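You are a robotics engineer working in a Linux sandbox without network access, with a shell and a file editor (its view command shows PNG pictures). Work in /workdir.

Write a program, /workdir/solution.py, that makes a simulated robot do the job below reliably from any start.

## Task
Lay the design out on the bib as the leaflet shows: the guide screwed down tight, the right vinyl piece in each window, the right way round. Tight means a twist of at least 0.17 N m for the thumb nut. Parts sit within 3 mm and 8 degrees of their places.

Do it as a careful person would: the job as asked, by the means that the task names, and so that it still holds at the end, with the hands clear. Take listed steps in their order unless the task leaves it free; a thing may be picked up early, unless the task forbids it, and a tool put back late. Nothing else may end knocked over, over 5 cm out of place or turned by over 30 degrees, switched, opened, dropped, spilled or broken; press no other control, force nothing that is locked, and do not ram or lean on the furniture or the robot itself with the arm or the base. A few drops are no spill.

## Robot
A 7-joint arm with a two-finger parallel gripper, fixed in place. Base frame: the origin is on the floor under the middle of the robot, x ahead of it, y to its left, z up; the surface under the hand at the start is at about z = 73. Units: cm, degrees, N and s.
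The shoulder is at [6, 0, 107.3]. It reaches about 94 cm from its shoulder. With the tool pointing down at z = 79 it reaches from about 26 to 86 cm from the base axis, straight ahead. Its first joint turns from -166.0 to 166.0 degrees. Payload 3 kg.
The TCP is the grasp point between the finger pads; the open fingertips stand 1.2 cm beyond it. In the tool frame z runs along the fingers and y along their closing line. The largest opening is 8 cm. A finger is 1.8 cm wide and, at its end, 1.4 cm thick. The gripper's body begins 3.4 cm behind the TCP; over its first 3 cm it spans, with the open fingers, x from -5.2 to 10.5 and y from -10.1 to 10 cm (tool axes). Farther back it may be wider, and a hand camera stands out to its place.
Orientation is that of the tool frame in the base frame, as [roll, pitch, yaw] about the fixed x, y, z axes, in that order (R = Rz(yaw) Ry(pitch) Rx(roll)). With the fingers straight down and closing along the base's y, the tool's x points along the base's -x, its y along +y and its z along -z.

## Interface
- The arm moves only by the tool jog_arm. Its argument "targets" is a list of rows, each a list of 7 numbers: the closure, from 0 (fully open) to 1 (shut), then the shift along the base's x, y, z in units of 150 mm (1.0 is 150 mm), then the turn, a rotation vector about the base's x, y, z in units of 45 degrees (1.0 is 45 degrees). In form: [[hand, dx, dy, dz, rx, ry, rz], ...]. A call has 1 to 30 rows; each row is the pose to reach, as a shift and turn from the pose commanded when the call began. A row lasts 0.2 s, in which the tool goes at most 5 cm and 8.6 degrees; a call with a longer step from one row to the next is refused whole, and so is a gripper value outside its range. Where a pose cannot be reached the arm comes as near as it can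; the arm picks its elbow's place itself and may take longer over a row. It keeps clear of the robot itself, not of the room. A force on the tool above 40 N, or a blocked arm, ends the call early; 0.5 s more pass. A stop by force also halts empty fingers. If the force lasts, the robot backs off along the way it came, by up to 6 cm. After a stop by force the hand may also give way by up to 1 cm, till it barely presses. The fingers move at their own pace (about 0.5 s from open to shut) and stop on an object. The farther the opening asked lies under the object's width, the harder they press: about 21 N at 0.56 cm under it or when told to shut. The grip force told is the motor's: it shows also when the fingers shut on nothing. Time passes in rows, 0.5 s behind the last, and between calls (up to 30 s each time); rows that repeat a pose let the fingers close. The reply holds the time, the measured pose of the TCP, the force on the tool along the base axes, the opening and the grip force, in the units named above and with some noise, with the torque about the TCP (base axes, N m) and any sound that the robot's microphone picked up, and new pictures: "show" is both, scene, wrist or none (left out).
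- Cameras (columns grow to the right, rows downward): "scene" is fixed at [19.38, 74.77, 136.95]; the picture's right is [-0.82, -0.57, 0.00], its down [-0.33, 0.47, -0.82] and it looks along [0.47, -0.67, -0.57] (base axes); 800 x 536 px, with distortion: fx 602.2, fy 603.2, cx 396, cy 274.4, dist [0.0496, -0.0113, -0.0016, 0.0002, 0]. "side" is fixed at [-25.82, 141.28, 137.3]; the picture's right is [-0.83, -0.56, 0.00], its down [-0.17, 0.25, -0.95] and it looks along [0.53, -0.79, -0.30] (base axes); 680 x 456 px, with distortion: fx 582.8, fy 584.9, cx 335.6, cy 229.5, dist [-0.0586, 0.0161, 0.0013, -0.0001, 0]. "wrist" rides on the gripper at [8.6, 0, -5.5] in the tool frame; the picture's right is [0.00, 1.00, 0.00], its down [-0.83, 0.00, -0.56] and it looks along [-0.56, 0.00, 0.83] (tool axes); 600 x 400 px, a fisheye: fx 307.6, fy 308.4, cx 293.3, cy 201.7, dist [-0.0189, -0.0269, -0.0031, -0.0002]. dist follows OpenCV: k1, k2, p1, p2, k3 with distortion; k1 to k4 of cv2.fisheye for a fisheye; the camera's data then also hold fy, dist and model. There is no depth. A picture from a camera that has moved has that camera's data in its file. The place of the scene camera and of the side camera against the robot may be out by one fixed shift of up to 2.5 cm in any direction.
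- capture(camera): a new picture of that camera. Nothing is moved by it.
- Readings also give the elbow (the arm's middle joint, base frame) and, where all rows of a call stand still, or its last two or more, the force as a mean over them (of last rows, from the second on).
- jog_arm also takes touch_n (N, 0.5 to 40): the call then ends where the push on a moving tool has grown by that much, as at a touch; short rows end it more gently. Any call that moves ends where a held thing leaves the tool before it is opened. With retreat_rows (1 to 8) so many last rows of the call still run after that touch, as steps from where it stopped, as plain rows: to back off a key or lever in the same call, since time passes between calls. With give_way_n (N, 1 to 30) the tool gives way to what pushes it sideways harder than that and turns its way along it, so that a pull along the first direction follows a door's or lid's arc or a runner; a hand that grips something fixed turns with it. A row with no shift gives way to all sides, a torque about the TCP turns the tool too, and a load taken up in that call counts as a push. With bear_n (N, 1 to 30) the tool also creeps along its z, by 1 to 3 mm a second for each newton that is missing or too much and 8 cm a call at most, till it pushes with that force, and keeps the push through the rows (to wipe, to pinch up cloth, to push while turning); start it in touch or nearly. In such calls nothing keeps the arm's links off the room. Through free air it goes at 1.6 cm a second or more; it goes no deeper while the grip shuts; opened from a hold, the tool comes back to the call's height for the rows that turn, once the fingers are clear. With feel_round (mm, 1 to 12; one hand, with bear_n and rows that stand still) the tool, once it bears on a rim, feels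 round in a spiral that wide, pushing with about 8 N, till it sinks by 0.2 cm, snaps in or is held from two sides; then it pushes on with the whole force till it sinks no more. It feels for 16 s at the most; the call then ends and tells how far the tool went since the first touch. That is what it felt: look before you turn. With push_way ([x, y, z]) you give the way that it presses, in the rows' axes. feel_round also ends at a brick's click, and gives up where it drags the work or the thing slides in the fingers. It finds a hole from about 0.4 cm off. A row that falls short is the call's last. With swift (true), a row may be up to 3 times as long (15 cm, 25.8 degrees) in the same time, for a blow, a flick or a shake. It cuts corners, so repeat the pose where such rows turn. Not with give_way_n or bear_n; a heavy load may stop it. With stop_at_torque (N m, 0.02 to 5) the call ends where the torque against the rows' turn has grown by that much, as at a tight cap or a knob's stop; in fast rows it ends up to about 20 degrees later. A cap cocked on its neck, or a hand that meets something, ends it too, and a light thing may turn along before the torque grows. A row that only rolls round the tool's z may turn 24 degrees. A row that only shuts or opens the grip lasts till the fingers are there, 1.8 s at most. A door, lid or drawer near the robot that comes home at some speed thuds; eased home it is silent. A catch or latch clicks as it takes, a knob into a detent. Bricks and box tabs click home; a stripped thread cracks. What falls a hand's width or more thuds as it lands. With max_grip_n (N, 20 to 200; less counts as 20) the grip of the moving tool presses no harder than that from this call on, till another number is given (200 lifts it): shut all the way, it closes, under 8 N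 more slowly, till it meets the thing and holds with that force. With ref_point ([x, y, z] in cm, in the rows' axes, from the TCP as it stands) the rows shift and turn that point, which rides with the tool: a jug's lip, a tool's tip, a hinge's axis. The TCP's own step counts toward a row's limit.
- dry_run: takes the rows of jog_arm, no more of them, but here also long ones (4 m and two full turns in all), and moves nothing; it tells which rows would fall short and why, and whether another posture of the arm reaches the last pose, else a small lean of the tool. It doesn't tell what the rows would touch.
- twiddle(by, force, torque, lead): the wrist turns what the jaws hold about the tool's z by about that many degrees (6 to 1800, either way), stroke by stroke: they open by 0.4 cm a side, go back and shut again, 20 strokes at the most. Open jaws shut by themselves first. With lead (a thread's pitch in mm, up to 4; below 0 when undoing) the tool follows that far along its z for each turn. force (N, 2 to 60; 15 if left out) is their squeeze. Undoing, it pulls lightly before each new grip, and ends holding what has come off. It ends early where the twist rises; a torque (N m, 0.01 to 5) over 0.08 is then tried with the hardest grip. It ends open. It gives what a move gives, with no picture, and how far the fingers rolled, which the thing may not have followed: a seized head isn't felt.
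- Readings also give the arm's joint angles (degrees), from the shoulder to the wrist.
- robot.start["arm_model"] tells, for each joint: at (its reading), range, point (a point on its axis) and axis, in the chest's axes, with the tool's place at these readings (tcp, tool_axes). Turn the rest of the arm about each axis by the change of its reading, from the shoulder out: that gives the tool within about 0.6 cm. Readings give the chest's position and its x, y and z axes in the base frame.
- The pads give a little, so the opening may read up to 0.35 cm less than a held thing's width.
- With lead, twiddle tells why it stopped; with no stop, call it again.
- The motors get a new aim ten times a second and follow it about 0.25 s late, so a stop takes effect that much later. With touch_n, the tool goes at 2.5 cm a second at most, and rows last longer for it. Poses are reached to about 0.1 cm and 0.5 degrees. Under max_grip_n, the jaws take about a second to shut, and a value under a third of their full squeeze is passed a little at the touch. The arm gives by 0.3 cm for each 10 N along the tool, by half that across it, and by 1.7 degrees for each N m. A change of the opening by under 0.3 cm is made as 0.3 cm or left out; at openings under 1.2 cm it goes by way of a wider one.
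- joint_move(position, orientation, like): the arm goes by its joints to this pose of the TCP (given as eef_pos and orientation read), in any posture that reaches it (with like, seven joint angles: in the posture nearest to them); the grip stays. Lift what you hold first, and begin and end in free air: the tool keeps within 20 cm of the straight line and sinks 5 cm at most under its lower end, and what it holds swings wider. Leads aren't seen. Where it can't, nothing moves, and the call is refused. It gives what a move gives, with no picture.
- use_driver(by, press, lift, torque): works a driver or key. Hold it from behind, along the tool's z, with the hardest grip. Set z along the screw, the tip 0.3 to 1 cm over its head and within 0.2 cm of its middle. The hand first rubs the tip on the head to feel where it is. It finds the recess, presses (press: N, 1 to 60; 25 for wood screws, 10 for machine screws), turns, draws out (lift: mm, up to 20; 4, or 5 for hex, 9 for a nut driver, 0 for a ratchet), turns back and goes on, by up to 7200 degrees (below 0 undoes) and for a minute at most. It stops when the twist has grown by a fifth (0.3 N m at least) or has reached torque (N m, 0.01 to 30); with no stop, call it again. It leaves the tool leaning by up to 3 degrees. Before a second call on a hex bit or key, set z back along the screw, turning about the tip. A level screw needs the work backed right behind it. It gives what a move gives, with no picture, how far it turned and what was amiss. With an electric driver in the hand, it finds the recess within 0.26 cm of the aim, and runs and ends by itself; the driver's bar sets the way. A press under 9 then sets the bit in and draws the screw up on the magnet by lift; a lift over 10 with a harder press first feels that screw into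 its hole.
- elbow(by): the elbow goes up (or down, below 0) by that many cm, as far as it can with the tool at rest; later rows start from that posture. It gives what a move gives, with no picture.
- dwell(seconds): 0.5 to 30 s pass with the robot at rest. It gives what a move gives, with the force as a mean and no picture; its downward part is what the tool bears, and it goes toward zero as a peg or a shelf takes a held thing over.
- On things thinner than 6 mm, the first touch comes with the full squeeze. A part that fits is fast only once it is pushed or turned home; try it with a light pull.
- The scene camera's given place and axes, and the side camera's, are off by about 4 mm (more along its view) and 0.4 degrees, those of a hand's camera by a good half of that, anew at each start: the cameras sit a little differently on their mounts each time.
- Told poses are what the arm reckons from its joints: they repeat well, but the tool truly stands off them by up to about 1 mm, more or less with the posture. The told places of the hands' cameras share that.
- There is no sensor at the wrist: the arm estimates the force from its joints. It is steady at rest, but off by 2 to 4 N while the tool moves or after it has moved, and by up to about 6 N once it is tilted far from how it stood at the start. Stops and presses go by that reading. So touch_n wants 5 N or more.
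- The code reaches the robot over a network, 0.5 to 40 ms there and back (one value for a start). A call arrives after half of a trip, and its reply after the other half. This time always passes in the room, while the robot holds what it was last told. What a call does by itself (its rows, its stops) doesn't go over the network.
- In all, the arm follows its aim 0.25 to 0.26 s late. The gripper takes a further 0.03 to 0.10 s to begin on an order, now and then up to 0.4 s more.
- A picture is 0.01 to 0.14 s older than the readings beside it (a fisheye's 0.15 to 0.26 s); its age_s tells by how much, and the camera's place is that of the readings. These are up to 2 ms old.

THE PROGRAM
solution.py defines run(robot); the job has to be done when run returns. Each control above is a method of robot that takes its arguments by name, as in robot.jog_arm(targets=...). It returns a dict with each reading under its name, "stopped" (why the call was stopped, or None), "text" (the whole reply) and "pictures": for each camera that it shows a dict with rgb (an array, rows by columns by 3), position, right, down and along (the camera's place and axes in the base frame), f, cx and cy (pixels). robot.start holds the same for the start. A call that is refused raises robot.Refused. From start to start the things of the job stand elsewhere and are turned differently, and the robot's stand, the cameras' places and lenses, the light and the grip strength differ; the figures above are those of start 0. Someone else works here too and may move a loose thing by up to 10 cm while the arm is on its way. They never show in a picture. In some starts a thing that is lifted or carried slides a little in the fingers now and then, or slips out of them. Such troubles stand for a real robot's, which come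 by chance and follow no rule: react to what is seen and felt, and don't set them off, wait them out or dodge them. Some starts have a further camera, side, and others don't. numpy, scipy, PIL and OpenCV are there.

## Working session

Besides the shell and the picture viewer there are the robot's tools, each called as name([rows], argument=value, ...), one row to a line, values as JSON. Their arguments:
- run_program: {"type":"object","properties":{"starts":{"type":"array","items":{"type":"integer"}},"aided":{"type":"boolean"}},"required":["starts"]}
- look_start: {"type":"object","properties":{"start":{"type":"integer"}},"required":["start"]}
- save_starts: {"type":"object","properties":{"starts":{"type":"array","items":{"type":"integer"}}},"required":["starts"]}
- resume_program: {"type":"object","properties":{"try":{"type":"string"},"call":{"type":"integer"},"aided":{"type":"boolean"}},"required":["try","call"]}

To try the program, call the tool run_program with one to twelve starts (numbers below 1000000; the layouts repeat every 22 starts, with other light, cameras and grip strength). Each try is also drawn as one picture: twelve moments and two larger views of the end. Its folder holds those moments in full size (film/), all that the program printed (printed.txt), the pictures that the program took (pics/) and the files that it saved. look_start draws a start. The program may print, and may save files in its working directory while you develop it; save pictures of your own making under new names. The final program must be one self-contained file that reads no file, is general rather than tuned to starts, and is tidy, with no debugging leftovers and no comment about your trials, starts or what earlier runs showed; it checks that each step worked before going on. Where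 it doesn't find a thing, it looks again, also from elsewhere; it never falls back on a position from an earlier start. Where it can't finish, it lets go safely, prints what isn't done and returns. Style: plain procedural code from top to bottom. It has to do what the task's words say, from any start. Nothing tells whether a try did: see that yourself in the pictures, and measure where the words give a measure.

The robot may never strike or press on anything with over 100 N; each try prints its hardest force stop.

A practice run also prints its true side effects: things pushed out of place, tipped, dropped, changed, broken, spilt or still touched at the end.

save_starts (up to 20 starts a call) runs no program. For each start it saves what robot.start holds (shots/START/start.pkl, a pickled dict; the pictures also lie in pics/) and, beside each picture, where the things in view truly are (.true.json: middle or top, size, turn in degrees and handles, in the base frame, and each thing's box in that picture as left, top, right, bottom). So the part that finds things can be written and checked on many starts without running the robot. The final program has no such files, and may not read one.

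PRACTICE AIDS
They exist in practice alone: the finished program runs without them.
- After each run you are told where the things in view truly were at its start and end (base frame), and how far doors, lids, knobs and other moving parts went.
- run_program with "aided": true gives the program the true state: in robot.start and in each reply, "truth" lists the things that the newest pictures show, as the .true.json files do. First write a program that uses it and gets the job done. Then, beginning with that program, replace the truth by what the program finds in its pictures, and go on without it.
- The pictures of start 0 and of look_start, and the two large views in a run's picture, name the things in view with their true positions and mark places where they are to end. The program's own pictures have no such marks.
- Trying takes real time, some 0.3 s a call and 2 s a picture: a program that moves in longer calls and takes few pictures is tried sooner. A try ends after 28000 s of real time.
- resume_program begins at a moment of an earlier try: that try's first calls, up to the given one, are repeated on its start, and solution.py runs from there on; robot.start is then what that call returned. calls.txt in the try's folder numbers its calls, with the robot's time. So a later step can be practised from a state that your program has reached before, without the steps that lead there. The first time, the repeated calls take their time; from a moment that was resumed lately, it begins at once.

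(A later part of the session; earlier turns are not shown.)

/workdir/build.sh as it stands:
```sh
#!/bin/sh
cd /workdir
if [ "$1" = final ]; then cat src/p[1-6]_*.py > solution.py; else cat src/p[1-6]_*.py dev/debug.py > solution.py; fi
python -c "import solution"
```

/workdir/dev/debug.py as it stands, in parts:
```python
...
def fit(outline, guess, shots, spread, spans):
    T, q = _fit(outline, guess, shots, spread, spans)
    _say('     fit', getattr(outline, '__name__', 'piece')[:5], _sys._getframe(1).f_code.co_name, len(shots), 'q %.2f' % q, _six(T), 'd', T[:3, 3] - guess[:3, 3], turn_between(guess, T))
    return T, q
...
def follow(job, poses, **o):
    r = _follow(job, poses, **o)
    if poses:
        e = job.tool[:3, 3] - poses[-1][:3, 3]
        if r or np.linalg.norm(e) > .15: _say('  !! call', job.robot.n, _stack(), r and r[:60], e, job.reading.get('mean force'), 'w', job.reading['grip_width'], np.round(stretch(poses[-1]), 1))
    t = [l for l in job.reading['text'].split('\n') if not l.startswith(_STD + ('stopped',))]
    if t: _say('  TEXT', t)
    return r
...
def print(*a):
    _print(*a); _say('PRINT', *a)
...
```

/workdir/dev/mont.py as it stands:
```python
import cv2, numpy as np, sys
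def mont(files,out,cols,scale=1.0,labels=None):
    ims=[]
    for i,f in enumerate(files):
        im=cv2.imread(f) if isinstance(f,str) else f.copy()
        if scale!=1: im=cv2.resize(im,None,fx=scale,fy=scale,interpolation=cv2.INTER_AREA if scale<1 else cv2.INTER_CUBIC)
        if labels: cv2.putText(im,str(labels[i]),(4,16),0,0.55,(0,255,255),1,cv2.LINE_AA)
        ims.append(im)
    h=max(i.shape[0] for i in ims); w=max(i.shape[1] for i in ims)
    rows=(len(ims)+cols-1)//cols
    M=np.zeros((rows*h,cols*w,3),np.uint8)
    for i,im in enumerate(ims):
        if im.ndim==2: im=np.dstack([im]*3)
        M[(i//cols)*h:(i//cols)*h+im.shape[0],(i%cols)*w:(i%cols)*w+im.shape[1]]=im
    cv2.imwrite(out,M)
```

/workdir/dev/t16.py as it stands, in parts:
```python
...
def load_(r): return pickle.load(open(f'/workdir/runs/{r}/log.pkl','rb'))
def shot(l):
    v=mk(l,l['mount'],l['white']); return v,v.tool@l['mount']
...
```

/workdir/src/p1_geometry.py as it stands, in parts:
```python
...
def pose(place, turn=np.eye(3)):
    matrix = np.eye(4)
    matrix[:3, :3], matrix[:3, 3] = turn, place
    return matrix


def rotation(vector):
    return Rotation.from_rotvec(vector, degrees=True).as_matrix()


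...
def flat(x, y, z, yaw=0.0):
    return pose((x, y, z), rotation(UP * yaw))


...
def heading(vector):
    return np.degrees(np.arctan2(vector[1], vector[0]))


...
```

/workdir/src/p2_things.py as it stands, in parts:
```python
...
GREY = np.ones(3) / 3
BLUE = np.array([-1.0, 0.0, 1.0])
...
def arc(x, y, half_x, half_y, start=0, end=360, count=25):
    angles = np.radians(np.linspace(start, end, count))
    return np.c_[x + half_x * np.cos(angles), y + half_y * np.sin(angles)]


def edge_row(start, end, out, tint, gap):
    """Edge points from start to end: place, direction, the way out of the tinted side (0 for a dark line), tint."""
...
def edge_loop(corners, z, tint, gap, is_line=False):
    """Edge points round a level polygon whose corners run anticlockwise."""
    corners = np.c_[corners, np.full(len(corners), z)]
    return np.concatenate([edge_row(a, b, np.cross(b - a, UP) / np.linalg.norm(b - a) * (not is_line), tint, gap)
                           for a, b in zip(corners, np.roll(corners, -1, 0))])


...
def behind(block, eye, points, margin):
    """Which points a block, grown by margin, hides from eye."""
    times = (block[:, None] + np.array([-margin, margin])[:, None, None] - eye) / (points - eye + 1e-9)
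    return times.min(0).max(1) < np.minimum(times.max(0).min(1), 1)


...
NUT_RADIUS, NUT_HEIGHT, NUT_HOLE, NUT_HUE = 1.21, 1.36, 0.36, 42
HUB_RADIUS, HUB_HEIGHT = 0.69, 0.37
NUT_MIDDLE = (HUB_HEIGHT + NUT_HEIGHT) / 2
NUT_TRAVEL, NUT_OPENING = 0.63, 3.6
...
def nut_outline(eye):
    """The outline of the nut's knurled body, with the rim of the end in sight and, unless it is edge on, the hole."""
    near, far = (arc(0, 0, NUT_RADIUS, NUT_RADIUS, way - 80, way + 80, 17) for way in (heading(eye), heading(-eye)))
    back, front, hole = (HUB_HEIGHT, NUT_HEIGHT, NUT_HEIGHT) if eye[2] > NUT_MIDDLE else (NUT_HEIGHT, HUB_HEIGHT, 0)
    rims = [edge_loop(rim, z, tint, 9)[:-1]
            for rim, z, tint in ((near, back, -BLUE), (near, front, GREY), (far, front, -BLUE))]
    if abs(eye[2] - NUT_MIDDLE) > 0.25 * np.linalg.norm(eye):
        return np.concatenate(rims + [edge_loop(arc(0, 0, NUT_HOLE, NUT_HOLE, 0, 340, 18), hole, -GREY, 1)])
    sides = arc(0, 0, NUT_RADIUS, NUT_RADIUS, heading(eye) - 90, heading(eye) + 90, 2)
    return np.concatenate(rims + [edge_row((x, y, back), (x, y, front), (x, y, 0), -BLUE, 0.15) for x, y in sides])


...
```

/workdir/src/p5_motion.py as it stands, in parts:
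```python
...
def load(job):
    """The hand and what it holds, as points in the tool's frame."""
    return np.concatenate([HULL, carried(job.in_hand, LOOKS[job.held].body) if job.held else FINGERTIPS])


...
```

```bash
cd /workdir && grep -nE "RING|PLAN|PRINT M|==|!!|tell_ends|turn_over|bare_place|TEXT|POSTURE" runs/052_start2201/trace.txt | cut -c1-220
```

```text
1:  TEXT ['stops so far: 2, the hardest at 90 N']
2:  TEXT ['stops so far: 2, the hardest at 90 N']
3:  TEXT ['stops so far: 2, the hardest at 90 N']
4:  TEXT ['stops so far: 2, the hardest at 90 N']
6:  TEXT ['stops so far: 2, the hardest at 90 N']
8:  TEXT ['stops so far: 2, the hardest at 90 N']
10:  TEXT ['stops so far: 2, the hardest at 90 N']
12:  TEXT ['stops so far: 2, the hardest at 90 N']
13:  TEXT ['stops so far: 2, the hardest at 90 N']
14:  POSTURE joint_move [18.6, 14.6, 36.2, 124.0, -12.0, 44.6, -36.7]
15:  TEXT ['stops so far: 2, the hardest at 90 N']
16:  TEXT ['stops so far: 2, the hardest at 90 N']
18:  TEXT ['stops so far: 2, the hardest at 90 N']
20:  TEXT ['stops so far: 2, the hardest at 90 N']
22:  TEXT ['stops so far: 2, the hardest at 90 N']
23:  TEXT ['stops so far: 2, the hardest at 90 N']
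24:  POSTURE joint_move [22.3, 13.3, -27.9, 124.0, 9.0, 44.6, -51.5]
25:  TEXT ['stops so far: 2, the hardest at 90 N']
26:  TEXT ['stops so far: 2, the hardest at 90 N']
28:== calibrate () call 28 clock 487.8
29:  TEXT ['stops so far: 2, the hardest at 90 N']
30:  TEXT ['stops so far: 2, the hardest at 90 N']
31:  TEXT ['stops so far: 2, the hardest at 90 N']
34:  TEXT ['stops so far: 2, the hardest at 90 N']
35:  TEXT ['stops so far: 2, the hardest at 90 N']
38:  TEXT ['stops so far: 2, the hardest at 90 N']
39:  TEXT ['stops so far: 2, the hardest at 90 N']
42:  TEXT ['stops so far: 2, the hardest at 90 N']
43:  TEXT ['stops so far: 2, the hardest at 90 N']
46:  TEXT ['stops so far: 2, the hardest at 90 N']
47:  TEXT ['stops so far: 2, the hardest at 90 N']
50:  TEXT ['stops so far: 2, the hardest at 90 N']
51:  TEXT ['stops so far: 2, the hardest at 90 N']
54:  TEXT ['stops so far: 2, the hardest at 90 N']
55:  TEXT ['stops so far: 2, the hardest at 90 N']
58:  TEXT ['stops so far: 2, the hardest at 90 N']
59:  TEXT ['stops so far: 2, the hardest at 90 N']
62:  TEXT ['stops so far: 2, the hardest at 90 N']
63:  TEXT ['stops so far: 2, the hardest at 90 N']
64:  POSTURE joint_move [-5.4, 12.1, 13.9, 124.2, -4.0, 44.0, -42.3]
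65:  TEXT ['stops so far: 2, the hardest at 90 N']
66:  TEXT ['stops so far: 2, the hardest at 90 N']
70:== fasten ((-10.2, -5.8),) call 60 clock 549.6
71:  TEXT ['stops so far: 2, the hardest at 90 N']
72:  TEXT ['stops so far: 2, the hardest at 90 N']
73:  TEXT ['stops so far: 2, the hardest at 90 N']
75:  TEXT ['stops so far: 2, the hardest at 90 N']
80:  TEXT ['stops so far: 2, the hardest at 90 N']
81:  TEXT ['stops so far: 2, the hardest at 90 N']
82:  TEXT ['stops so far: 2, the hardest at 90 N']
99:  TEXT ['stops so far: 2, the hardest at 90 N']
100:  TEXT ['stops so far: 2, the hardest at 90 N']
101:#20 call 73 _run>fasten>take_nut>pick_up>tell_ends>look_at [  78.2    35.21   80.56 -179.9    12.1   -89.9 ] w 7.98 q3 3.0
102:     fit nut_o tell_ends 2 q 0.75 [  78.2    33.55   73.22   -1.24    0.88 -179.68] d [-0.12 -0.01  0.14] [0.79 2.25 0.36]
103:  RING 0.192
105:  PLAN nut (320, 15, 0)
106:  TEXT ['stops so far: 2, the hardest at 90 N']
107:  TEXT ['stops so far: 2, the hardest at 90 N']
108:  TEXT ['stops so far: 2, the hardest at 90 N']
112:  TEXT ['stops so far: 2, the hardest at 90 N']
113:  TEXT ['stops so far: 2, the hardest at 90 N']
117:  TEXT ['stops so far: 2, the hardest at 90 N']
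118:  TEXT ['stops so far: 2, the hardest at 90 N']
120:  TEXT ['stops so far: 2, the hardest at 90 N']
121:  TEXT ['stops so far: 2, the hardest at 90 N']
125:  TEXT ['stops so far: 2, the hardest at 90 N']
126:  TEXT ['stops so far: 2, the hardest at 90 N']
127:  POSTURE joint_move [43.4, 12.5, -18.6, 124.0, 5.9, 44.3, -49.3]
128:  TEXT ['stops so far: 2, the hardest at 90 N']
129:  TEXT ['stops so far: 2, the hardest at 90 N']
130:#24 call 91 _run>fasten>take_nut>turn_over>bare_place>look_at [  31.86   16.15   99.74 -179.8    -0.1  -148.  ] w 2.33 q3 6.8
131:#25 call 92 _run>fasten>take_nut>turn_over>bare_place>check_hold [  31.86   16.15   99.74 -179.8    -0.1  -148.  ] w 2.33 q3 6.8
155:  TEXT ['stops so far: 2, the hardest at 90 N']
156:PRINT Mishap: the nut is not in the fingers.
157:  TEXT ['stops so far: 2, the hardest at 90 N']
158:  TEXT ['stops so far: 2, the hardest at 90 N']
159:  TEXT ['stops so far: 2, the hardest at 90 N']
160:  TEXT ['stops so far: 2, the hardest at 90 N']
161:  TEXT ['stops so far: 2, the hardest at 90 N']
163:  TEXT ['stops so far: 2, the hardest at 90 N']
168:  TEXT ['stops so far: 2, the hardest at 90 N']
169:  TEXT ['stops so far: 2, the hardest at 90 N']
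170:  TEXT ['stops so far: 2, the hardest at 90 N']
187:  TEXT ['stops so far: 2, the hardest at 90 N']
188:  TEXT ['stops so far: 2, the hardest at 90 N']
189:#29 call 109 _run>fasten>take_nut>pick_up>tell_ends>look_at [ 37.73   7.61  80.09 179.8   12.2  -89.8 ] w 8.0 q3 -32.0
190:     fit nut_o tell_ends 2 q 0.69 [ 37.81   6.07  72.6   -1.7    0.31 179.95] d [-0.01  0.02 -0.04] [ 0.12 -0.17 -0.05]
191:  RING 0.120
193:  PLAN nut (70, 24, 0)
194:  TEXT ['stops so far: 2, the hardest at 90 N']
195:  TEXT ['stops so far: 2, the hardest at 90 N']
196:  TEXT ['stops so far: 2, the hardest at 90 N']
200:  TEXT ['stops so far: 2, the hardest at 90 N']
201:  TEXT ['stops so far: 2, the hardest at 90 N']
204:PRINT Mishap: the nut is no longer where it was.
205:  TEXT ['stops so far: 2, the hardest at 90 N']
206:  TEXT ['stops so far: 2, the hardest at 90 N']
207:  TEXT ['stops so far: 2, the hardest at 90 N']
208:  TEXT ['stops so far: 2, the hardest at 90 N']
209:  POSTURE joint_move [9.0, 11.7, 1.0, 124.3, -0.3, 43.8, -45.0]
210:  TEXT ['stops so far: 2, the hardest at 90 N']
211:  TEXT ['stops so far: 2, the hardest at 90 N']
213:  TEXT ['stops so far: 2, the hardest at 90 N']
218:  TEXT ['stops so far: 2, the hardest at 90 N']
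219:  TEXT ['stops so far: 2, the hardest at 90 N']
220:  TEXT ['stops so far: 2, the hardest at 90 N']
237:  TEXT ['stops so far: 2, the hardest at 90 N']
238:  TEXT ['stops so far: 2, the hardest at 90 N']
239:#35 call 133 _run>fasten>take_nut>pick_up>tell_ends>look_at [  37.83    7.49   79.79 -179.9    12.    -89.9 ] w 7.96 q3 -51.3
240:     fit nut_o tell_ends 2 q 0.71 [  37.85    6.06   72.61   -1.55    1.84 -179.26] d [-0.09  0.15  0.33] [2.96 1.15 0.78]
241:  RING 0.121
243:  PLAN nut (50, 24, 0)
244:  TEXT ['stops so far: 2, the hardest at 90 N']
245:  TEXT ['stops so far: 2, the hardest at 90 N']
246:  TEXT ['stops so far: 2, the hardest at 90 N']
250:  TEXT ['stops so far: 2, the hardest at 90 N']
251:  TEXT ['stops so far: 2, the hardest at 90 N']
254:PRINT Mishap: the nut is no longer where it was.
255:  TEXT ['stops so far: 2, the hardest at 90 N']
256:  TEXT ['stops so far: 2, the hardest at 90 N']
257:  TEXT ['stops so far: 2, the hardest at 90 N']
258:  TEXT ['stops so far: 2, the hardest at 90 N']
259:  POSTURE joint_move [-43.6, 20.3, 55.3, 123.5, -23.0, 46.8, -29.3]
260:  TEXT ['stops so far: 2, the hardest at 90 N']
261:  TEXT ['stops so far: 2, the hardest at 90 N']
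263:  TEXT ['stops so far: 2, the hardest at 90 N']
268:  TEXT ['stops so far: 2, the hardest at 90 N']
269:  TEXT ['stops so far: 2, the hardest at 90 N']
270:  TEXT ['stops so far: 2, the hardest at 90 N']
287:  TEXT ['stops so far: 2, the hardest at 90 N']
288:  TEXT ['stops so far: 2, the hardest at 90 N']
289:#41 call 157 _run>fasten>take_nut>pick_up>tell_ends>look_at [ 37.72   7.63  79.91 179.8   12.   -90.1 ] w 8.0 q3 -119.8
290:     fit nut_o tell_ends 2 q 0.83 [ 37.77   6.11  72.53  -2.4   -0.54 179.15] d [ 0.07 -0.01  0.04] [-0.46 -3.31 -0.84]
291:  RING 0.112
293:  PLAN nut (50, 24, 0)
294:  TEXT ['stops so far: 2, the hardest at 90 N']
295:  TEXT ['stops so far: 2, the hardest at 90 N']
296:  TEXT ['stops so far: 2, the hardest at 90 N']
300:  TEXT ['stops so far: 2, the hardest at 90 N']
301:  TEXT ['stops so far: 2, the hardest at 90 N']
304:PRINT Mishap: the nut is no longer where it was.
305:  TEXT ['stops so far: 2, the hardest at 90 N']
306:  TEXT ['stops so far: 2, the hardest at 90 N']
307:  TEXT ['stops so far: 2, the hardest at 90 N']
308:  TEXT ['stops so far: 2, the hardest at 90 N']
309:  POSTURE joint_move [-40.6, 19.3, 52.1, 123.2, -20.6, 46.8, -31.0]
310:  TEXT ['stops so far: 2, the hardest at 90 N']
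311:  TEXT ['stops so far: 2, the hardest at 90 N']
313:  TEXT ['stops so far: 2, the hardest at 90 N']
318:  TEXT ['stops so far: 2, the hardest at 90 N']
319:  TEXT ['stops so far: 2, the hardest at 90 N']
320:  TEXT ['stops so far: 2, the hardest at 90 N']
337:  TEXT ['stops so far: 2, the hardest at 90 N']
338:  TEXT ['stops so far: 2, the hardest at 90 N']
339:#47 call 181 _run>fasten>take_nut>pick_up>tell_ends>look_at [ 37.91   7.62  79.86 180.    12.2  -90.  ] w 8.0 q3 -28.8
340:     fit nut_o tell_ends 2 q 0.71 [  37.86    6.04   72.64   -1.25    1.76 -179.43] d [-0.2  -0.02  0.27] [-0.13  4.54  0.59]
341:  RING 0.113
343:  PLAN nut (100, 24, 0)
344:  TEXT ['stops so far: 2, the hardest at 90 N']
345:  TEXT ['stops so far: 2, the hardest at 90 N']
346:  TEXT ['stops so far: 2, the hardest at 90 N']
350:  TEXT ['stops so far: 2, the hardest at 90 N']
351:  TEXT ['stops so far: 2, the hardest at 90 N']
354:PRINT Mishap: the nut is no longer where it was.
355:  TEXT ['stops so far: 2, the hardest at 90 N']
356:  TEXT ['stops so far: 2, the hardest at 90 N']
357:  TEXT ['stops so far: 2, the hardest at 90 N']
358:  TEXT ['stops so far: 2, the hardest at 90 N']
359:  POSTURE joint_move [28.6, 12.5, -19.1, 124.2, 6.0, 43.9, -49.4]
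360:  TEXT ['stops so far: 2, the hardest at 90 N']
361:  TEXT ['stops so far: 2, the hardest at 90 N']
363:  TEXT ['stops so far: 2, the hardest at 90 N']
368:  TEXT ['stops so far: 2, the hardest at 90 N']
369:  TEXT ['stops so far: 2, the hardest at 90 N']
370:  TEXT ['stops so far: 2, the hardest at 90 N']
387:  TEXT ['stops so far: 2, the hardest at 90 N']
388:  TEXT ['stops so far: 2, the hardest at 90 N']
389:#53 call 205 _run>fasten>take_nut>pick_up>tell_ends>look_at [ 37.78   7.72  79.85 179.9   12.   -90.  ] w 8.0 q3 -19.7
390:     fit nut_o tell_ends 2 q 0.67 [ 37.85   6.1   72.61  -2.22   1.74 179.95] d [-0.06 -0.08  0.21] [-1.28  1.2   0.04]
391:  RING 0.116
393:  PLAN nut (50, 24, 0)
394:  TEXT ['stops so far: 2, the hardest at 90 N']
395:  TEXT ['stops so far: 2, the hardest at 90 N']
396:  TEXT ['stops so far: 2, the hardest at 90 N']
400:  TEXT ['stops so far: 2, the hardest at 90 N']
401:  TEXT ['stops so far: 2, the hardest at 90 N']
405:  TEXT ['stops so far: 2, the hardest at 90 N']
406:  TEXT ['stops so far: 2, the hardest at 90 N']
408:  TEXT ['stops so far: 2, the hardest at 90 N']
409:  TEXT ['stops so far: 2, the hardest at 90 N']
413:  TEXT ['stops so far: 2, the hardest at 90 N']
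414:  TEXT ['stops so far: 2, the hardest at 90 N']
415:  POSTURE elbow [30.2, 34.4, -34.1, 132.6, 43.7, 76.4, -2.2]
416:#57 call 221 _run>fasten>take_nut>turn_over>put>check_hold [ 40.09   3.71  77.42 179.7  -50.9  141.5 ] w 2.34 q3 -16.3
419:  TEXT ['stops so far: 2, the hardest at 90 N']
421:#58 call 223 _run>fasten>take_nut>turn_over>put>check_hold [ 40.04   3.75  75.9  179.7  -50.9  141.5 ] w 2.34 q3 -15.7
424:  TEXT ['stops so far: 2, the hardest at 90 N']
426:  TEXT ['stops so far: 2, the hardest at 90 N']
428:  TEXT ['stops so far: 2, the hardest at 90 N']
429:  TEXT ['stops so far: 2, the hardest at 90 N']
430:  TEXT ['stops so far: 2, the hardest at 90 N']
431:  TEXT ['stops so far: 2, the hardest at 90 N']
432:  TEXT ['stops so far: 2, the hardest at 90 N']
434:  TEXT ['stops so far: 2, the hardest at 90 N']
435:  TEXT ['stops so far: 2, the hardest at 90 N']
436:  TEXT ['stops so far: 2, the hardest at 90 N']
453:  TEXT ['stops so far: 2, the hardest at 90 N']
454:  TEXT ['stops so far: 2, the hardest at 90 N']
455:#61 call 238 _run>fasten>take_nut>pick_up>tell_ends>look_at [  60.96   34.29   81.31 -179.8    12.2   -89.8 ] w 8.0 q3 13.6
456:     fit nut_o tell_ends 2 q 0.92 [61.03 32.84 73.5   1.77 -0.37  0.05] d [-0.01  0.1  -0.29] [0.11 0.37 0.1 ]
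457:  RING 0.010
459:  PLAN nut (80, 0, 0)
460:  TEXT ['stops so far: 2, the hardest at 90 N']
461:  TEXT ['stops so far: 2, the hardest at 90 N']
462:  TEXT ['stops so far: 2, the hardest at 90 N']
466:  TEXT ['stops so far: 2, the hardest at 90 N']
467:  TEXT ['stops so far: 2, the hardest at 90 N']
471:  TEXT ['stops so far: 2, the hardest at 90 N']
472:  TEXT ['stops so far: 2, the hardest at 90 N']
474:  TEXT ['stops so far: 2, the hardest at 90 N']
475:  TEXT ['stops so far: 2, the hardest at 90 N']
479:  TEXT ['stops so far: 2, the hardest at 90 N']
480:  TEXT ['stops so far: 2, the hardest at 90 N']
484:  TEXT ['stops so far: 2, the hardest at 90 N']
490:  TEXT ['stops so far: 2, the hardest at 90 N']
492:  TEXT ['stops so far: 2, the hardest at 90 N']
494:  TEXT ['stops so far: 2, the hardest at 90 N']
495:  TEXT ['stops so far: 2, the hardest at 90 N']
496:  TEXT ['stops so far: 2, the hardest at 90 N']
497:  TEXT ['stops so far: 2, the hardest at 90 N']
498:  TEXT ['stops so far: 2, the hardest at 90 N']
500:  TEXT ['stops so far: 2, the hardest at 90 N']
505:  TEXT ['stops so far: 2, the hardest at 90 N']
506:  TEXT ['stops so far: 2, the hardest at 90 N']
507:  TEXT ['stops so far: 2, the hardest at 90 N']
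508:  TEXT ['stops so far: 2, the hardest at 90 N']
511:  TEXT ['stops so far: 2, the hardest at 90 N']
512:  TEXT ['stops so far: 2, the hardest at 90 N']
514:  TEXT ['stops so far: 2, the hardest at 90 N']
517:  TEXT ['stops so far: 2, the hardest at 90 N']
518:  TEXT ['stops so far: 2, the hardest at 90 N']
520:  TEXT ['stops so far: 2, the hardest at 90 N']
523:  TEXT ['stops so far: 2, the hardest at 90 N']
524:  TEXT ['stops so far: 2, the hardest at 90 N']
527:  TEXT ['stops so far: 2, the hardest at 90 N']
529:  TEXT ['stops so far: 2, the hardest at 90 N']
531:  TEXT ['stops so far: 2, the hardest at 90 N']
532:  TEXT ['stops so far: 2, the hardest at 90 N']
534:  TEXT ['stops so far: 2, the hardest at 90 N']
535:  TEXT ['stops so far: 2, the hardest at 90 N']
537:  TEXT ['stops so far: 2, the hardest at 90 N']
538:  TEXT ['stops so far: 2, the hardest at 90 N']
540:  TEXT ['stops so far: 2, the hardest at 90 N']
541:  TEXT ['stops so far: 2, the hardest at 90 N']
543:  TEXT ['stops so far: 2, the hardest at 90 N']
544:  TEXT ['stops so far: 2, the hardest at 90 N']
546:  TEXT ['stops so far: 2, the hardest at 90 N']
547:  TEXT ['stops so far: 2, the hardest at 90 N']
549:  TEXT ['stops so far: 2, the hardest at 90 N']
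550:  TEXT ['stops so far: 2, the hardest at 90 N']
551:  TEXT ['stops so far: 2, the hardest at 90 N']
553:  TEXT ['stops so far: 2, the hardest at 90 N']
559:== fasten ((10.2, -5.8),) call 303 clock 1162.6
560:  TEXT ['stops so far: 2, the hardest at 90 N']
561:  TEXT ['stops so far: 2, the hardest at 90 N']
562:  TEXT ['stops so far: 2, the hardest at 90 N']
564:  TEXT ['stops so far: 2, the hardest at 90 N']
569:  TEXT ['stops so far: 2, the hardest at 90 N']
570:  TEXT ['stops so far: 2, the hardest at 90 N']
571:  TEXT ['stops so far: 2, the hardest at 90 N']
573:  TEXT ['stops so far: 2, the hardest at 90 N']
575:  TEXT ['stops so far: 2, the hardest at 90 N']
577:  TEXT ['stops so far: 2, the hardest at 90 N']
579:  TEXT ['stops so far: 2, the hardest at 90 N']
581:  TEXT ['stops so far: 2, the hardest at 90 N']
583:  TEXT ['stops so far: 2, the hardest at 90 N']
585:  TEXT ['stops so far: 2, the hardest at 90 N']
587:  TEXT ['stops so far: 2, the hardest at 90 N']
588:  TEXT ['stops so far: 2, the hardest at 90 N']
590:  TEXT ['stops so far: 2, the hardest at 90 N']
592:  TEXT ['stops so far: 2, the hardest at 90 N']
594:  TEXT ['stops so far: 2, the hardest at 90 N']
596:  TEXT ['stops so far: 2, the hardest at 90 N']
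597:  TEXT ['stops so far: 2, the hardest at 90 N']
598:  POSTURE joint_move [11.2, 14.6, 36.0, 123.8, -12.4, 44.9, -36.6]
599:  TEXT ['stops so far: 2, the hardest at 90 N']
600:  TEXT ['stops so far: 2, the hardest at 90 N']
602:  TEXT ['stops so far: 2, the hardest at 90 N']
604:  TEXT ['stops so far: 2, the hardest at 90 N']
606:  TEXT ['stops so far: 2, the hardest at 90 N']
607:  TEXT ['stops so far: 2, the hardest at 90 N']
608:  POSTURE joint_move [9.2, 13.3, -26.5, 123.9, 7.9, 44.5, -50.5]
609:  TEXT ['stops so far: 2, the hardest at 90 N']
610:  TEXT ['stops so far: 2, the hardest at 90 N']
612:  TEXT ['stops so far: 2, the hardest at 90 N']
613:  TEXT ['stops so far: 2, the hardest at 90 N']
614:  TEXT ['stops so far: 2, the hardest at 90 N']
631:  TEXT ['stops so far: 2, the hardest at 90 N']
632:  TEXT ['stops so far: 2, the hardest at 90 N']
633:  POSTURE joint_move [39.0, 13.7, -30.1, 124.0, 9.8, 44.7, -52.2]
634:  TEXT ['stops so far: 2, the hardest at 90 N']
635:  TEXT ['stops so far: 2, the hardest at 90 N']
636:#90 call 362 _run>fasten>take_nut>pick_up>tell_ends>look_at [ 40.91   3.25  80.77 179.9   11.8  142.9 ] w 7.96 q3 13.2
637:     fit nut_o tell_ends 2 q 0.76 [  40.38    3.65   74.28   90.45   -0.   -127.24] d [ 0.04 -0.04  0.16] [-0.01 -0.01  0.15]
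638:  RING 0.012
640:  PLAN nut (90, 0, 0)
641:  TEXT ['stops so far: 2, the hardest at 90 N']
642:  TEXT ['stops so far: 2, the hardest at 90 N']
643:  TEXT ['stops so far: 2, the hardest at 90 N']
647:  TEXT ['stops so far: 2, the hardest at 90 N']
648:  TEXT ['stops so far: 2, the hardest at 90 N']
652:  TEXT ['stops so far: 2, the hardest at 90 N']
653:  TEXT ['stops so far: 2, the hardest at 90 N']
655:  TEXT ['stops so far: 2, the hardest at 90 N']
656:  TEXT ['stops so far: 2, the hardest at 90 N']
660:  TEXT ['stops so far: 2, the hardest at 90 N']
661:  TEXT ['stops so far: 2, the hardest at 90 N']
662:  POSTURE elbow [7.5, -43.9, 26.5, 166.0, 21.5, 56.8, -16.6]
663:#94 call 378 _run>fasten>take_nut>turn_over>bare_place>look_at [  31.89   15.97   99.78 -179.9    -0.1  -148.4 ] w 2.34 q3 6.3
664:#95 call 379 _run>fasten>take_nut>turn_over>bare_place>check_hold [  31.89   15.97   99.78 -179.9    -0.1  -148.4 ] w 2.34 q3 6.3
667:  TEXT ['stops so far: 2, the hardest at 90 N']
668:  TEXT ['stops so far: 2, the hardest at 90 N']
669:#96 call 382 _run>fasten>take_nut>turn_over>put>check_hold [  40.01   27.65   77.   -179.8   -48.2   173.9 ] w 2.34 q3 3.3
672:  TEXT ['stops so far: 2, the hardest at 90 N']
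674:#97 call 384 _run>fasten>take_nut>turn_over>put>check_hold [  40.     27.63   75.54 -179.8   -48.2   173.9 ] w 2.34 q3 3.4
677:  TEXT ['stops so far: 2, the hardest at 90 N']
679:  TEXT ['stops so far: 2, the hardest at 90 N']
681:  TEXT ['stops so far: 2, the hardest at 90 N']
682:  TEXT ['stops so far: 2, the hardest at 90 N']
683:  TEXT ['stops so far: 2, the hardest at 90 N']
684:  TEXT ['stops so far: 2, the hardest at 90 N']
685:  TEXT ['stops so far: 2, the hardest at 90 N']
702:  TEXT ['stops so far: 2, the hardest at 90 N']
703:  TEXT ['stops so far: 2, the hardest at 90 N']
704:#99 call 395 _run>fasten>take_nut>pick_up>tell_ends>look_at [ 40.36  29.43  80.19 179.7   11.9  -90.7 ] w 8.0 q3 23.4
705:     fit nut_o tell_ends 2 q 0.83 [ 40.29  27.82  73.03  -1.     1.5  179.82] d [-0.24 -0.18  0.34] [-5.22  6.86 -0.12]
706:  RING 0.013
708:  PLAN nut (260, 0, 0)
709:  TEXT ['stops so far: 2, the hardest at 90 N']
710:  TEXT ['stops so far: 2, the hardest at 90 N']
711:  TEXT ['stops so far: 2, the hardest at 90 N']
715:  TEXT ['stops so far: 2, the hardest at 90 N']
716:  TEXT ['stops so far: 2, the hardest at 90 N']
720:  TEXT ['stops so far: 2, the hardest at 90 N']
721:  TEXT ['stops so far: 2, the hardest at 90 N']
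723:  TEXT ['stops so far: 2, the hardest at 90 N']
724:  TEXT ['stops so far: 2, the hardest at 90 N']
728:  TEXT ['stops so far: 2, the hardest at 90 N']
729:  TEXT ['stops so far: 2, the hardest at 90 N']
733:  TEXT ['stops so far: 2, the hardest at 90 N']
739:  TEXT ['stops so far: 2, the hardest at 90 N']
741:  !! call 414 _run>fasten>put>creep>creep stopped in row 9: the force on the tool changed by as much a [-0.06  0.01  0.  ] None w 2.35 [52.9  0.8]
742:  TEXT ['stops so far: 2, the hardest at 90 N']
744:  TEXT ['stops so far: 2, the hardest at 90 N']
745:  TEXT ['stops so far: 2, the hardest at 90 N']
746:  TEXT ['stops so far: 2, the hardest at 90 N']
747:  TEXT ['stops so far: 2, the hardest at 90 N']
748:  TEXT ['stops so far: 2, the hardest at 90 N']
750:  TEXT ['stops so far: 2, the hardest at 90 N']
755:  TEXT ['stops so far: 2, the hardest at 90 N']
756:  TEXT ['stops so far: 2, the hardest at 90 N']
757:  TEXT ['stops so far: 2, the hardest at 90 N']
758:  TEXT ['stops so far: 2, the hardest at 90 N']
761:  TEXT ['stops so far: 2, the hardest at 90 N']
762:  TEXT ['stops so far: 2, the hardest at 90 N']
764:  TEXT ['stops so far: 2, the hardest at 90 N']
767:  TEXT ['stops so far: 2, the hardest at 90 N']
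768:  TEXT ['stops so far: 2, the hardest at 90 N']
770:  TEXT ['stops so far: 2, the hardest at 90 N']
773:  TEXT ['stops so far: 2, the hardest at 90 N']
774:  TEXT ['stops so far: 2, the hardest at 90 N']
777:  TEXT ['stops so far: 2, the hardest at 90 N']
779:  TEXT ['stops so far: 2, the hardest at 90 N']
781:  TEXT ['stops so far: 2, the hardest at 90 N']
782:  TEXT ['stops so far: 2, the hardest at 90 N']
784:  TEXT ['stops so far: 2, the hardest at 90 N']
785:  TEXT ['stops so far: 2, the hardest at 90 N']
787:  TEXT ['stops so far: 2, the hardest at 90 N']
788:  TEXT ['stops so far: 2, the hardest at 90 N']
790:  TEXT ['stops so far: 2, the hardest at 90 N']
791:  TEXT ['stops so far: 2, the hardest at 90 N']
793:  TEXT ['stops so far: 2, the hardest at 90 N']
794:  TEXT ['stops so far: 2, the hardest at 90 N']
796:  TEXT ['stops so far: 2, the hardest at 90 N']
797:  TEXT ['stops so far: 2, the hardest at 90 N']
799:  TEXT ['stops so far: 2, the hardest at 90 N']
800:  TEXT ['stops so far: 2, the hardest at 90 N']
801:  TEXT ['stops so far: 2, the hardest at 90 N']
803:  TEXT ['stops so far: 2, the hardest at 90 N']
809:  TEXT ['stops so far: 2, the hardest at 90 N']
810:  TEXT ['stops so far: 2, the hardest at 90 N']
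811:  TEXT ['stops so far: 2, the hardest at 90 N']
812:  TEXT ['stops so far: 2, the hardest at 90 N']
```

```bash
cd /workdir && grep -v "stops so far" runs/052_start2201/trace.txt > /tmp/tr.txt; grep -n "#20 call" /tmp/tr.txt; awk '/#20 call/{f=1} f{print; n++} n>46{exit}' /tmp/tr.txt | cut -c1-170 | awk '!/check_hold 1 q/ || c++<8'; echo ...; awk '/#29 call/{f=1} f{print; n++} n>12{exit}' /tmp/tr.txt | cut -c1-170
python - <<'EOF'
import pickle
L=pickle.load(open('/workdir/runs/052_start2201/log.pkl','rb'))
for k in (25,26,29,35,41,42,43,47,57): print(k, L[k]['tag'][-30:], L[k]['read']['elbow'], L[k]['read']['joint angles'])
EOF
```

```text
54:#20 call 73 _run>fasten>take_nut>pick_up>tell_ends>look_at [  78.2    35.21   80.56 -179.9    12.1   -89.9 ] w 7.98 q3 3.0
#20 call 73 _run>fasten>take_nut>pick_up>tell_ends>look_at [  78.2    35.21   80.56 -179.9    12.1   -89.9 ] w 7.98 q3 3.0
     fit nut_o tell_ends 2 q 0.75 [  78.2    33.55   73.22   -1.24    0.88 -179.68] d [-0.12 -0.01  0.14] [0.79 2.25 0.36]
  RING 0.192
     fit nut_o measure 2 q 0.86 [  78.17   33.52   74.95 -179.     -0.73    0.33] d [-0.    0.01  0.  ] [-0.24  0.15  0.  ]
  PLAN nut (320, 15, 0)
#21 call 77 _run>fasten>take_nut>pick_up [  77.95   33.76   81.16 -179.8    15.    140.4 ] w 3.31 q3 -32.0
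     fit nut_o measure 1 q 0.83 [ 78.22  33.49  74.84 179.46  -1.57   0.27] d [ 0.06 -0.03 -0.11] [-1.54 -0.85 -0.09]
     fit nut_o pick_up 2 q 0.85 [  78.18   33.52   74.91 -179.63   -1.21   -0.25] d [ 0.01  0.   -0.04] [-0.63 -0.48 -0.59]
#22 call 80 _run>fasten>take_nut>pick_up [  77.97   33.77   77.55 -179.8    15.    139.9 ] w 3.31 q3 -31.0
     fit nut_o measure 1 q 0.73 [ 78.25  33.5   74.84 177.93  -2.65  -0.34] d [ 0.07 -0.03 -0.07] [-2.44 -1.43 -0.17]
     fit nut_o pick_up 3 q 0.78 [ 78.18  33.53  74.9  179.75  -1.56  -0.79] d [ 0.    0.01 -0.01] [-0.62 -0.34 -0.55]
  creep DOWN  [-0.02 -0.01 -0.06] [ 0.15 -0.13 -0.26] [0.69, -1.29, 1.87]
#23 call 85 _run>fasten>take_nut>pick_up>check_hold [ 77.97  33.71  76.59 179.8   15.   138.9 ] w 2.35 q3 -30.6
     fit nut_o check_hold 1 q 0.65 [ -0.27   0.01   0.21   9.8  -11.44 138.72] d [ 0.    0.01 -0.  ] [-0.04  0.03  0.01]
     fit nut_o check_hold 1 q 0.77 [ -0.16   0.01   0.09   5.82  -6.9  139.36] d [ 0.11  0.01 -0.12] [-0.04 -5.99  0.01]
  POSTURE joint_move [43.4, 12.5, -18.6, 124.0, 5.9, 44.3, -49.3]
#24 call 91 _run>fasten>take_nut>turn_over>bare_place>look_at [  31.86   16.15   99.74 -179.8    -0.1  -148.  ] w 2.33 q3 6.8
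#25 call 92 _run>fasten>take_nut>turn_over>bare_place>check_hold [  31.86   16.15   99.74 -179.8    -0.1  -148.  ] w 2.33 q3 6.8
     fit nut_o check_hold 1 q 0.39 [ -0.27   0.01   0.2    9.76 -11.38 138.73] d [-0.    0.   -0.01] [-0.01 -0.08  0.  ]
     fit nut_o check_hold 1 q 0.71 [  0.04   0.02   0.06   7.    -8.28 139.2 ] d [ 0.31  0.01 -0.15] [ 0.01 -4.2  -0.  ]
     fit nut_o check_hold 1 q 0.71 [  0.04   0.02   0.06   7.    -8.28 139.2 ] d [ 0.31  0.01 -0.15] [ 0.01 -4.2  -0.  ]
     fit nut_o check_hold 1 q 0.69 [  0.05   0.01   0.05   7.45  -8.75 139.14] d [ 0.31  0.   -0.18] [-0.03 -7.56  0.01]
     fit nut_o check_hold 1 q 0.73 [ -0.02   0.03   0.11   6.17  -7.42 139.3 ] d [ 0.26  0.01 -0.08] [ 0.07 -1.39 -0.01]
     fit nut_o check_hold 1 q 0.69 [ -0.19   0.02   0.32  10.55 -12.18 138.59] d [0.04 0.01 0.07] [-0.06 -7.96  0.02]
PRINT Mishap: the nut is not in the fingers.
#26 call 100 _run>fasten>find_stud>inspect>look_at [  63.5    20.42   83.57 -179.9    -3.8   -16.9 ] w 8.0 q3 6.2
#27 call 102 _run>fasten>find_stud>inspect>look_at [  67.11   22.07   83.57 -180.     -3.9  -116.8 ] w 8.0 q3 -13.5
     fit guide remeasure_guide 2 q 0.99 [ 72.25   9.84  75.8    0.06   0.03 -87.2 ] d [-0.01 -0.01 -0.  ] [ 0.04 -0.06 -0.03]
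     fit jig_o remeasure_jig 2 q 0.82 [ 70.95   9.8   73.08  -0.     0.01 -87.04] d [0.01 0.   0.01] [0.   0.   0.01]
     fit nut_o find_stud 2 q 0.17 [ 65.89  19.76  76.17   0.52   0.32 -87.19] d [-0.04  0.    0.05] [ 0.35 -0.5   0.  ]
...
#29 call 109 _run>fasten>take_nut>pick_up>tell_ends>look_at [ 37.73   7.61  80.09 179.8   12.2  -89.8 ] w 8.0 q3 -32.0
     fit nut_o tell_ends 2 q 0.69 [ 37.81   6.07  72.6   -1.7    0.31 179.95] d [-0.01  0.02 -0.04] [ 0.12 -0.17 -0.05]
  RING 0.120
     fit nut_o measure 2 q 0.87 [  37.81    6.01   74.37 -179.02   -0.16   -0.04] d [ 0.   -0.01  0.03] [-0.72  0.15  0.01]
  PLAN nut (70, 24, 0)
#30 call 113 _run>fasten>take_nut>pick_up [  37.64    5.52   80.61 -180.     24.1  -109.9 ] w 3.3 q3 -33.6
     fit nut_o measure 1 q 0.78 [  37.82    6.14   74.26 -178.81   -1.91   -0.12] d [ 0.02  0.13 -0.11] [ 0.21 -1.75 -0.08]
     fit nut_o pick_up 2 q 0.81 [  37.81    6.02   74.36 -178.96   -0.25   -0.08] d [ 0.01  0.01 -0.01] [ 0.07 -0.09 -0.04]
#31 call 116 _run>fasten>take_nut>pick_up [  37.6     5.53   77.11 -180.     24.1  -109.9 ] w 3.3 q3 -36.2
     fit nut_o measure 1 q 0.55 [  37.77    5.96   74.45 -177.02   -1.08   -0.12] d [-0.05 -0.06  0.09] [ 1.94 -0.84 -0.02]
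PRINT Mishap: the nut is no longer where it was.
  POSTURE joint_move [9.0, 11.7, 1.0, 124.3, -0.3, 43.8, -45.0]
#32 call 124 _run>fasten>find_stud>inspect>look_at [  66.62   22.22   83.56  179.9    -4.   -106.6 ] w 7.96 q3 5.0
25 urn_over>bare_place>check_hold [-7.09, -5.29, 136.7] [25.9, -40.2, 6.8, 166.7, 5.2, 53.5, -4.0]
26 sten>find_stud>inspect>look_at [27.92, 6.21, 130.8] [13.5, 29.5, 6.2, 116.2, -9.9, 31.7, -135.9]
29 _nut>pick_up>tell_ends>look_at [16.2, 6.21, 137.69] [52.6, 7.6, -32.0, 162.5, 66.9, 16.9, -134.7]
35 _nut>pick_up>tell_ends>look_at [15.58, 9.5, 137.09] [73.2, 12.4, -51.3, 161.3, 74.8, 21.4, -139.9]
41 _nut>pick_up>tell_ends>look_at [18.41, -4.5, 137.19] [127.2, -12.9, -119.8, 168.5, 11.8, 3.9, -95.1]
42 _run>fasten>take_nut>pick_up [19.79, -16.11, 132.09] [108.7, -34.3, -106.0, 173.8, 35.7, -24.2, -89.2]
43 _run>fasten>take_nut>pick_up [23.99, -18.5, 127.29] [117.9, -43.9, -119.0, 170.6, 31.6, -32.0, -92.3]
47 _nut>pick_up>tell_ends>look_at [16.6, 6.29, 137.51] [49.5, 8.3, -28.8, 162.0, 68.2, 16.5, -135.7]
57 e_nut>turn_over>put>check_hold [28.41, 2.22, 130.99] [11.5, 29.4, -16.3, 133.7, 35.1, 70.0, 4.4]
```

```bash
cd /workdir && cat dev/pics.py | head -30; python dev/pics.py 052_start2201 20 22 23 25 29 31 && echo ok
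```

```text
import sys,pickle,cv2,numpy as np
sys.path.insert(0,'/workdir/dev')
from mont import mont
L=pickle.load(open(f'/workdir/runs/{sys.argv[1]}/log.pkl','rb'))
ks=[int(a) for a in sys.argv[2:]]
mont([L[k]['pic']['rgb'][...,::-1] for k in ks],'/workdir/dev/a.png',min(3,len(ks)),1 if len(ks)>2 else 1.5,[f"{k} {L[k]['tag']}" for k in ks])
ok
```

View /workdir/dev/a.png

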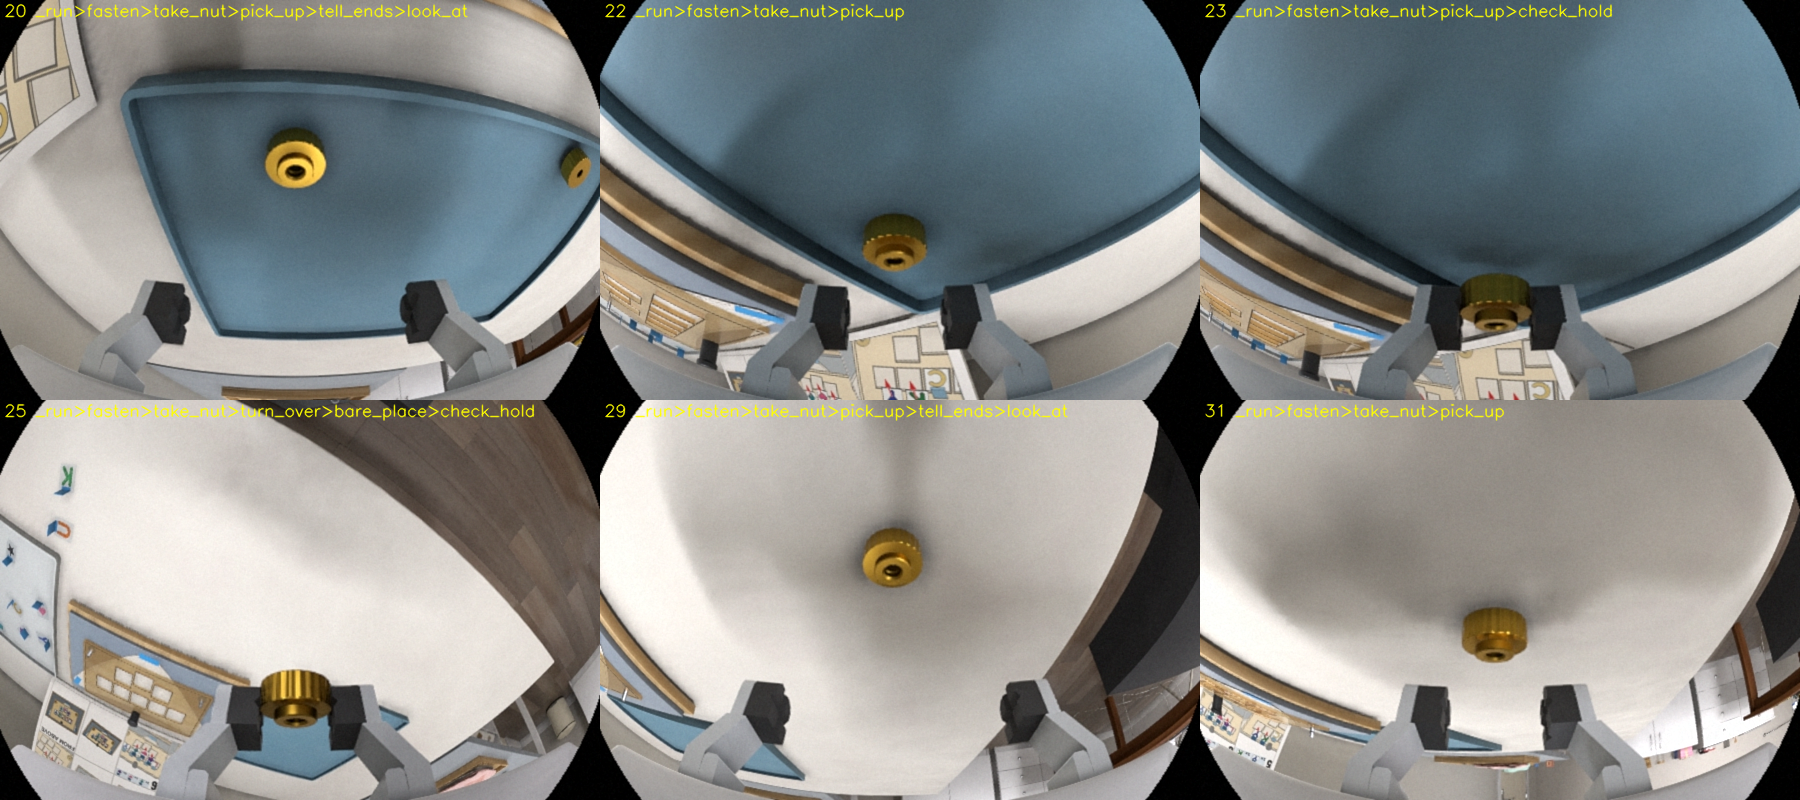

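```bash
cd /workdir && python - <<'EOF'
def sub(path, old, new):
    s = open(path).read()
    assert s.count(old) == 1, (path, old, s.count(old))
    open(path, 'w').write(s.replace(old, new))
sub('src/p2_things.py', '''    rims = [edge_loop(rim, z, tint, 9)[:-1]
            for rim, z, tint in ((near, back, -BLUE), (near, front, GREY), (far, front, -BLUE))]
    if abs(eye[2] - NUT_MIDDLE) > 0.25 * np.linalg.norm(eye):
        return np.concatenate(rims + [edge_loop(arc(0, 0, NUT_HOLE, NUT_HOLE, 0, 340, 18), hole, -GREY, 1)])
    sides = arc(0, 0, NUT_RADIUS, NUT_RADIUS, heading(eye) - 90, heading(eye) + 90, 2)
    return np.concatenate(rims + [edge_row((x, y, back), (x, y, front), (x, y, 0), -BLUE, 0.15) for x, y in sides])
''', '''    rims = np.concatenate([edge_loop(rim, z, tint, 9)[:-1]
                           for rim, z, tint in ((near, back, -BLUE), (near, front, GREY), (far, front, -BLUE))])
    rims = rims[~behind(HUB, eye, rims[:, 0], 0)]
    if abs(eye[2] - NUT_MIDDLE) > 0.25 * np.linalg.norm(eye):
        return np.concatenate([rims, edge_loop(arc(0, 0, NUT_HOLE, NUT_HOLE, 0, 340, 18), hole, -GREY, 1)])
    sides = arc(0, 0, NUT_RADIUS, NUT_RADIUS, heading(eye) - 90, heading(eye) + 90, 2)
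    return np.concatenate([rims, *(edge_row((x, y, back), (x, y, front), (x, y, 0), -BLUE, 0.15) for x, y in sides)])
''')
sub('src/p2_things.py', "NUT_MIDDLE = (HUB_HEIGHT", "HUB = np.array([(-HUB_RADIUS, -HUB_RADIUS, 0), (HUB_RADIUS, HUB_RADIUS, HUB_HEIGHT)])\nNUT_MIDDLE = (HUB_HEIGHT")
sub('dev/debug.py', "_STD + ('stopped',)", "_STD + ('stopped', 'stops so far')")
EOF
./build.sh; cat dev/t50.py | head -30; cat > dev/t55.py <<'EOF'
from t50 import *
L=load_('052_start2201')
T0=flat(37.81,6.02,74.36)@pose((0,0,0),rotation((180,0,0)))
for k,l in enumerate(L):
    if 28<=k<=55 and 'pick_up' in l['tag'] and l['held'] is None:
        sh=shot(l); T,q=fit(nut_outline,T0,[sh],(.4,.4,.4,2,2,3.2),(5,3,2,2)); print(k,l['tag'][-20:],round(q,2),T[:3,3].round(2))
EOF
cd dev; python t55.py
```

```text
from t16 import *
import sys,time
def lies(guess,shots):
    return [fit(nut_outline, guess @ lie, shots, (0.7,0.7,0.7,2,2,15), (12,8,5,3,2,2)) for lie in NUT_LIES]
def analyse(l,near=None):
    v,c=shot(l)
    out=[]
    for t in l['truth']:
        if 'nut' not in t['name'] or t['centre'][2]>75.2: continue
        if np.linalg.norm(np.array(t['centre'])-c[:3,3])>24: continue
        m=matches('nut',v,c,DESK+.3,np.array(t['centre']),2.5)
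        if not m: out.append((t,None,None)); continue
        out.append((t,m[0],lies(m[0][1],[(v,c)])))
    return v,c,out
if __name__=='__main__':
    L=load_(sys.argv[1]); ims=[]
    for k in range(int(sys.argv[2]),int(sys.argv[3])):
        v,c,out=analyse(L[k])
        for t,m,tr in out:
            if m is None: print(k,t['tilt'],'no match'); continue
            q=np.array([x[1] for x in tr]); T=tr[q.argmax()][0]
            print(k,t['tilt'],'score %.2f'%m[0],q.round(2),'centre',(carried(T,(0,0,.68))-t['centre']).round(2),'axis',T[:3,2].round(2))
            if t['tilt']>10:
                im=draw(v,c,T,nut_outline((inverse(T)@c)[:3,3]),sc=5)
                u=(pixels(v,carried(inverse(c)@T,(0,0,.7)))*5).astype(int)
                ims.append(im[max(0,u[1]-200):u[1]+200,max(0,u[0]-225):u[0]+225])
    from mont import mont
    if ims: mont(ims,'/workdir/dev/a.png',4)
28 pick_up>find>look_at 0.88 [37.82  6.   74.38]
29 up>tell_ends>look_at 0.86 [37.79  6.05 74.32]
30 ten>take_nut>pick_up 0.76 [37.82  6.13 74.27]
31 ten>take_nut>pick_up 0.73 [37.81  6.05 74.37]
34 pick_up>find>look_at 0.78 [37.84  5.97 74.07]
35 up>tell_ends>look_at 0.88 [37.82  6.05 74.32]
36 ten>take_nut>pick_up 0.74 [37.89  6.12 74.24]
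37 ten>take_nut>pick_up 0.66 [37.8   6.06 74.37]
40 pick_up>find>look_at 0.91 [37.81  6.04 74.22]
41 up>tell_ends>look_at 0.94 [37.78  6.06 74.27]
42 ten>take_nut>pick_up 0.78 [37.9   6.15 74.2 ]
43 ten>take_nut>pick_up 0.69 [37.77  6.03 74.34]
46 pick_up>find>look_at 0.91 [37.87  6.02 74.12]
47 up>tell_ends>look_at 0.85 [37.82  6.07 74.3 ]
48 ten>take_nut>pick_up 0.79 [37.78  6.12 74.3 ]
49 ten>take_nut>pick_up 0.64 [37.8   6.11 74.37]
52 pick_up>find>look_at 0.76 [37.81  6.06 74.18]
53 up>tell_ends>look_at 0.85 [37.82  6.06 74.34]
54 ten>take_nut>pick_up 0.71 [37.88  6.1  74.26]
55 ten>take_nut>pick_up 0.67 [37.86  6.1  74.32]
```

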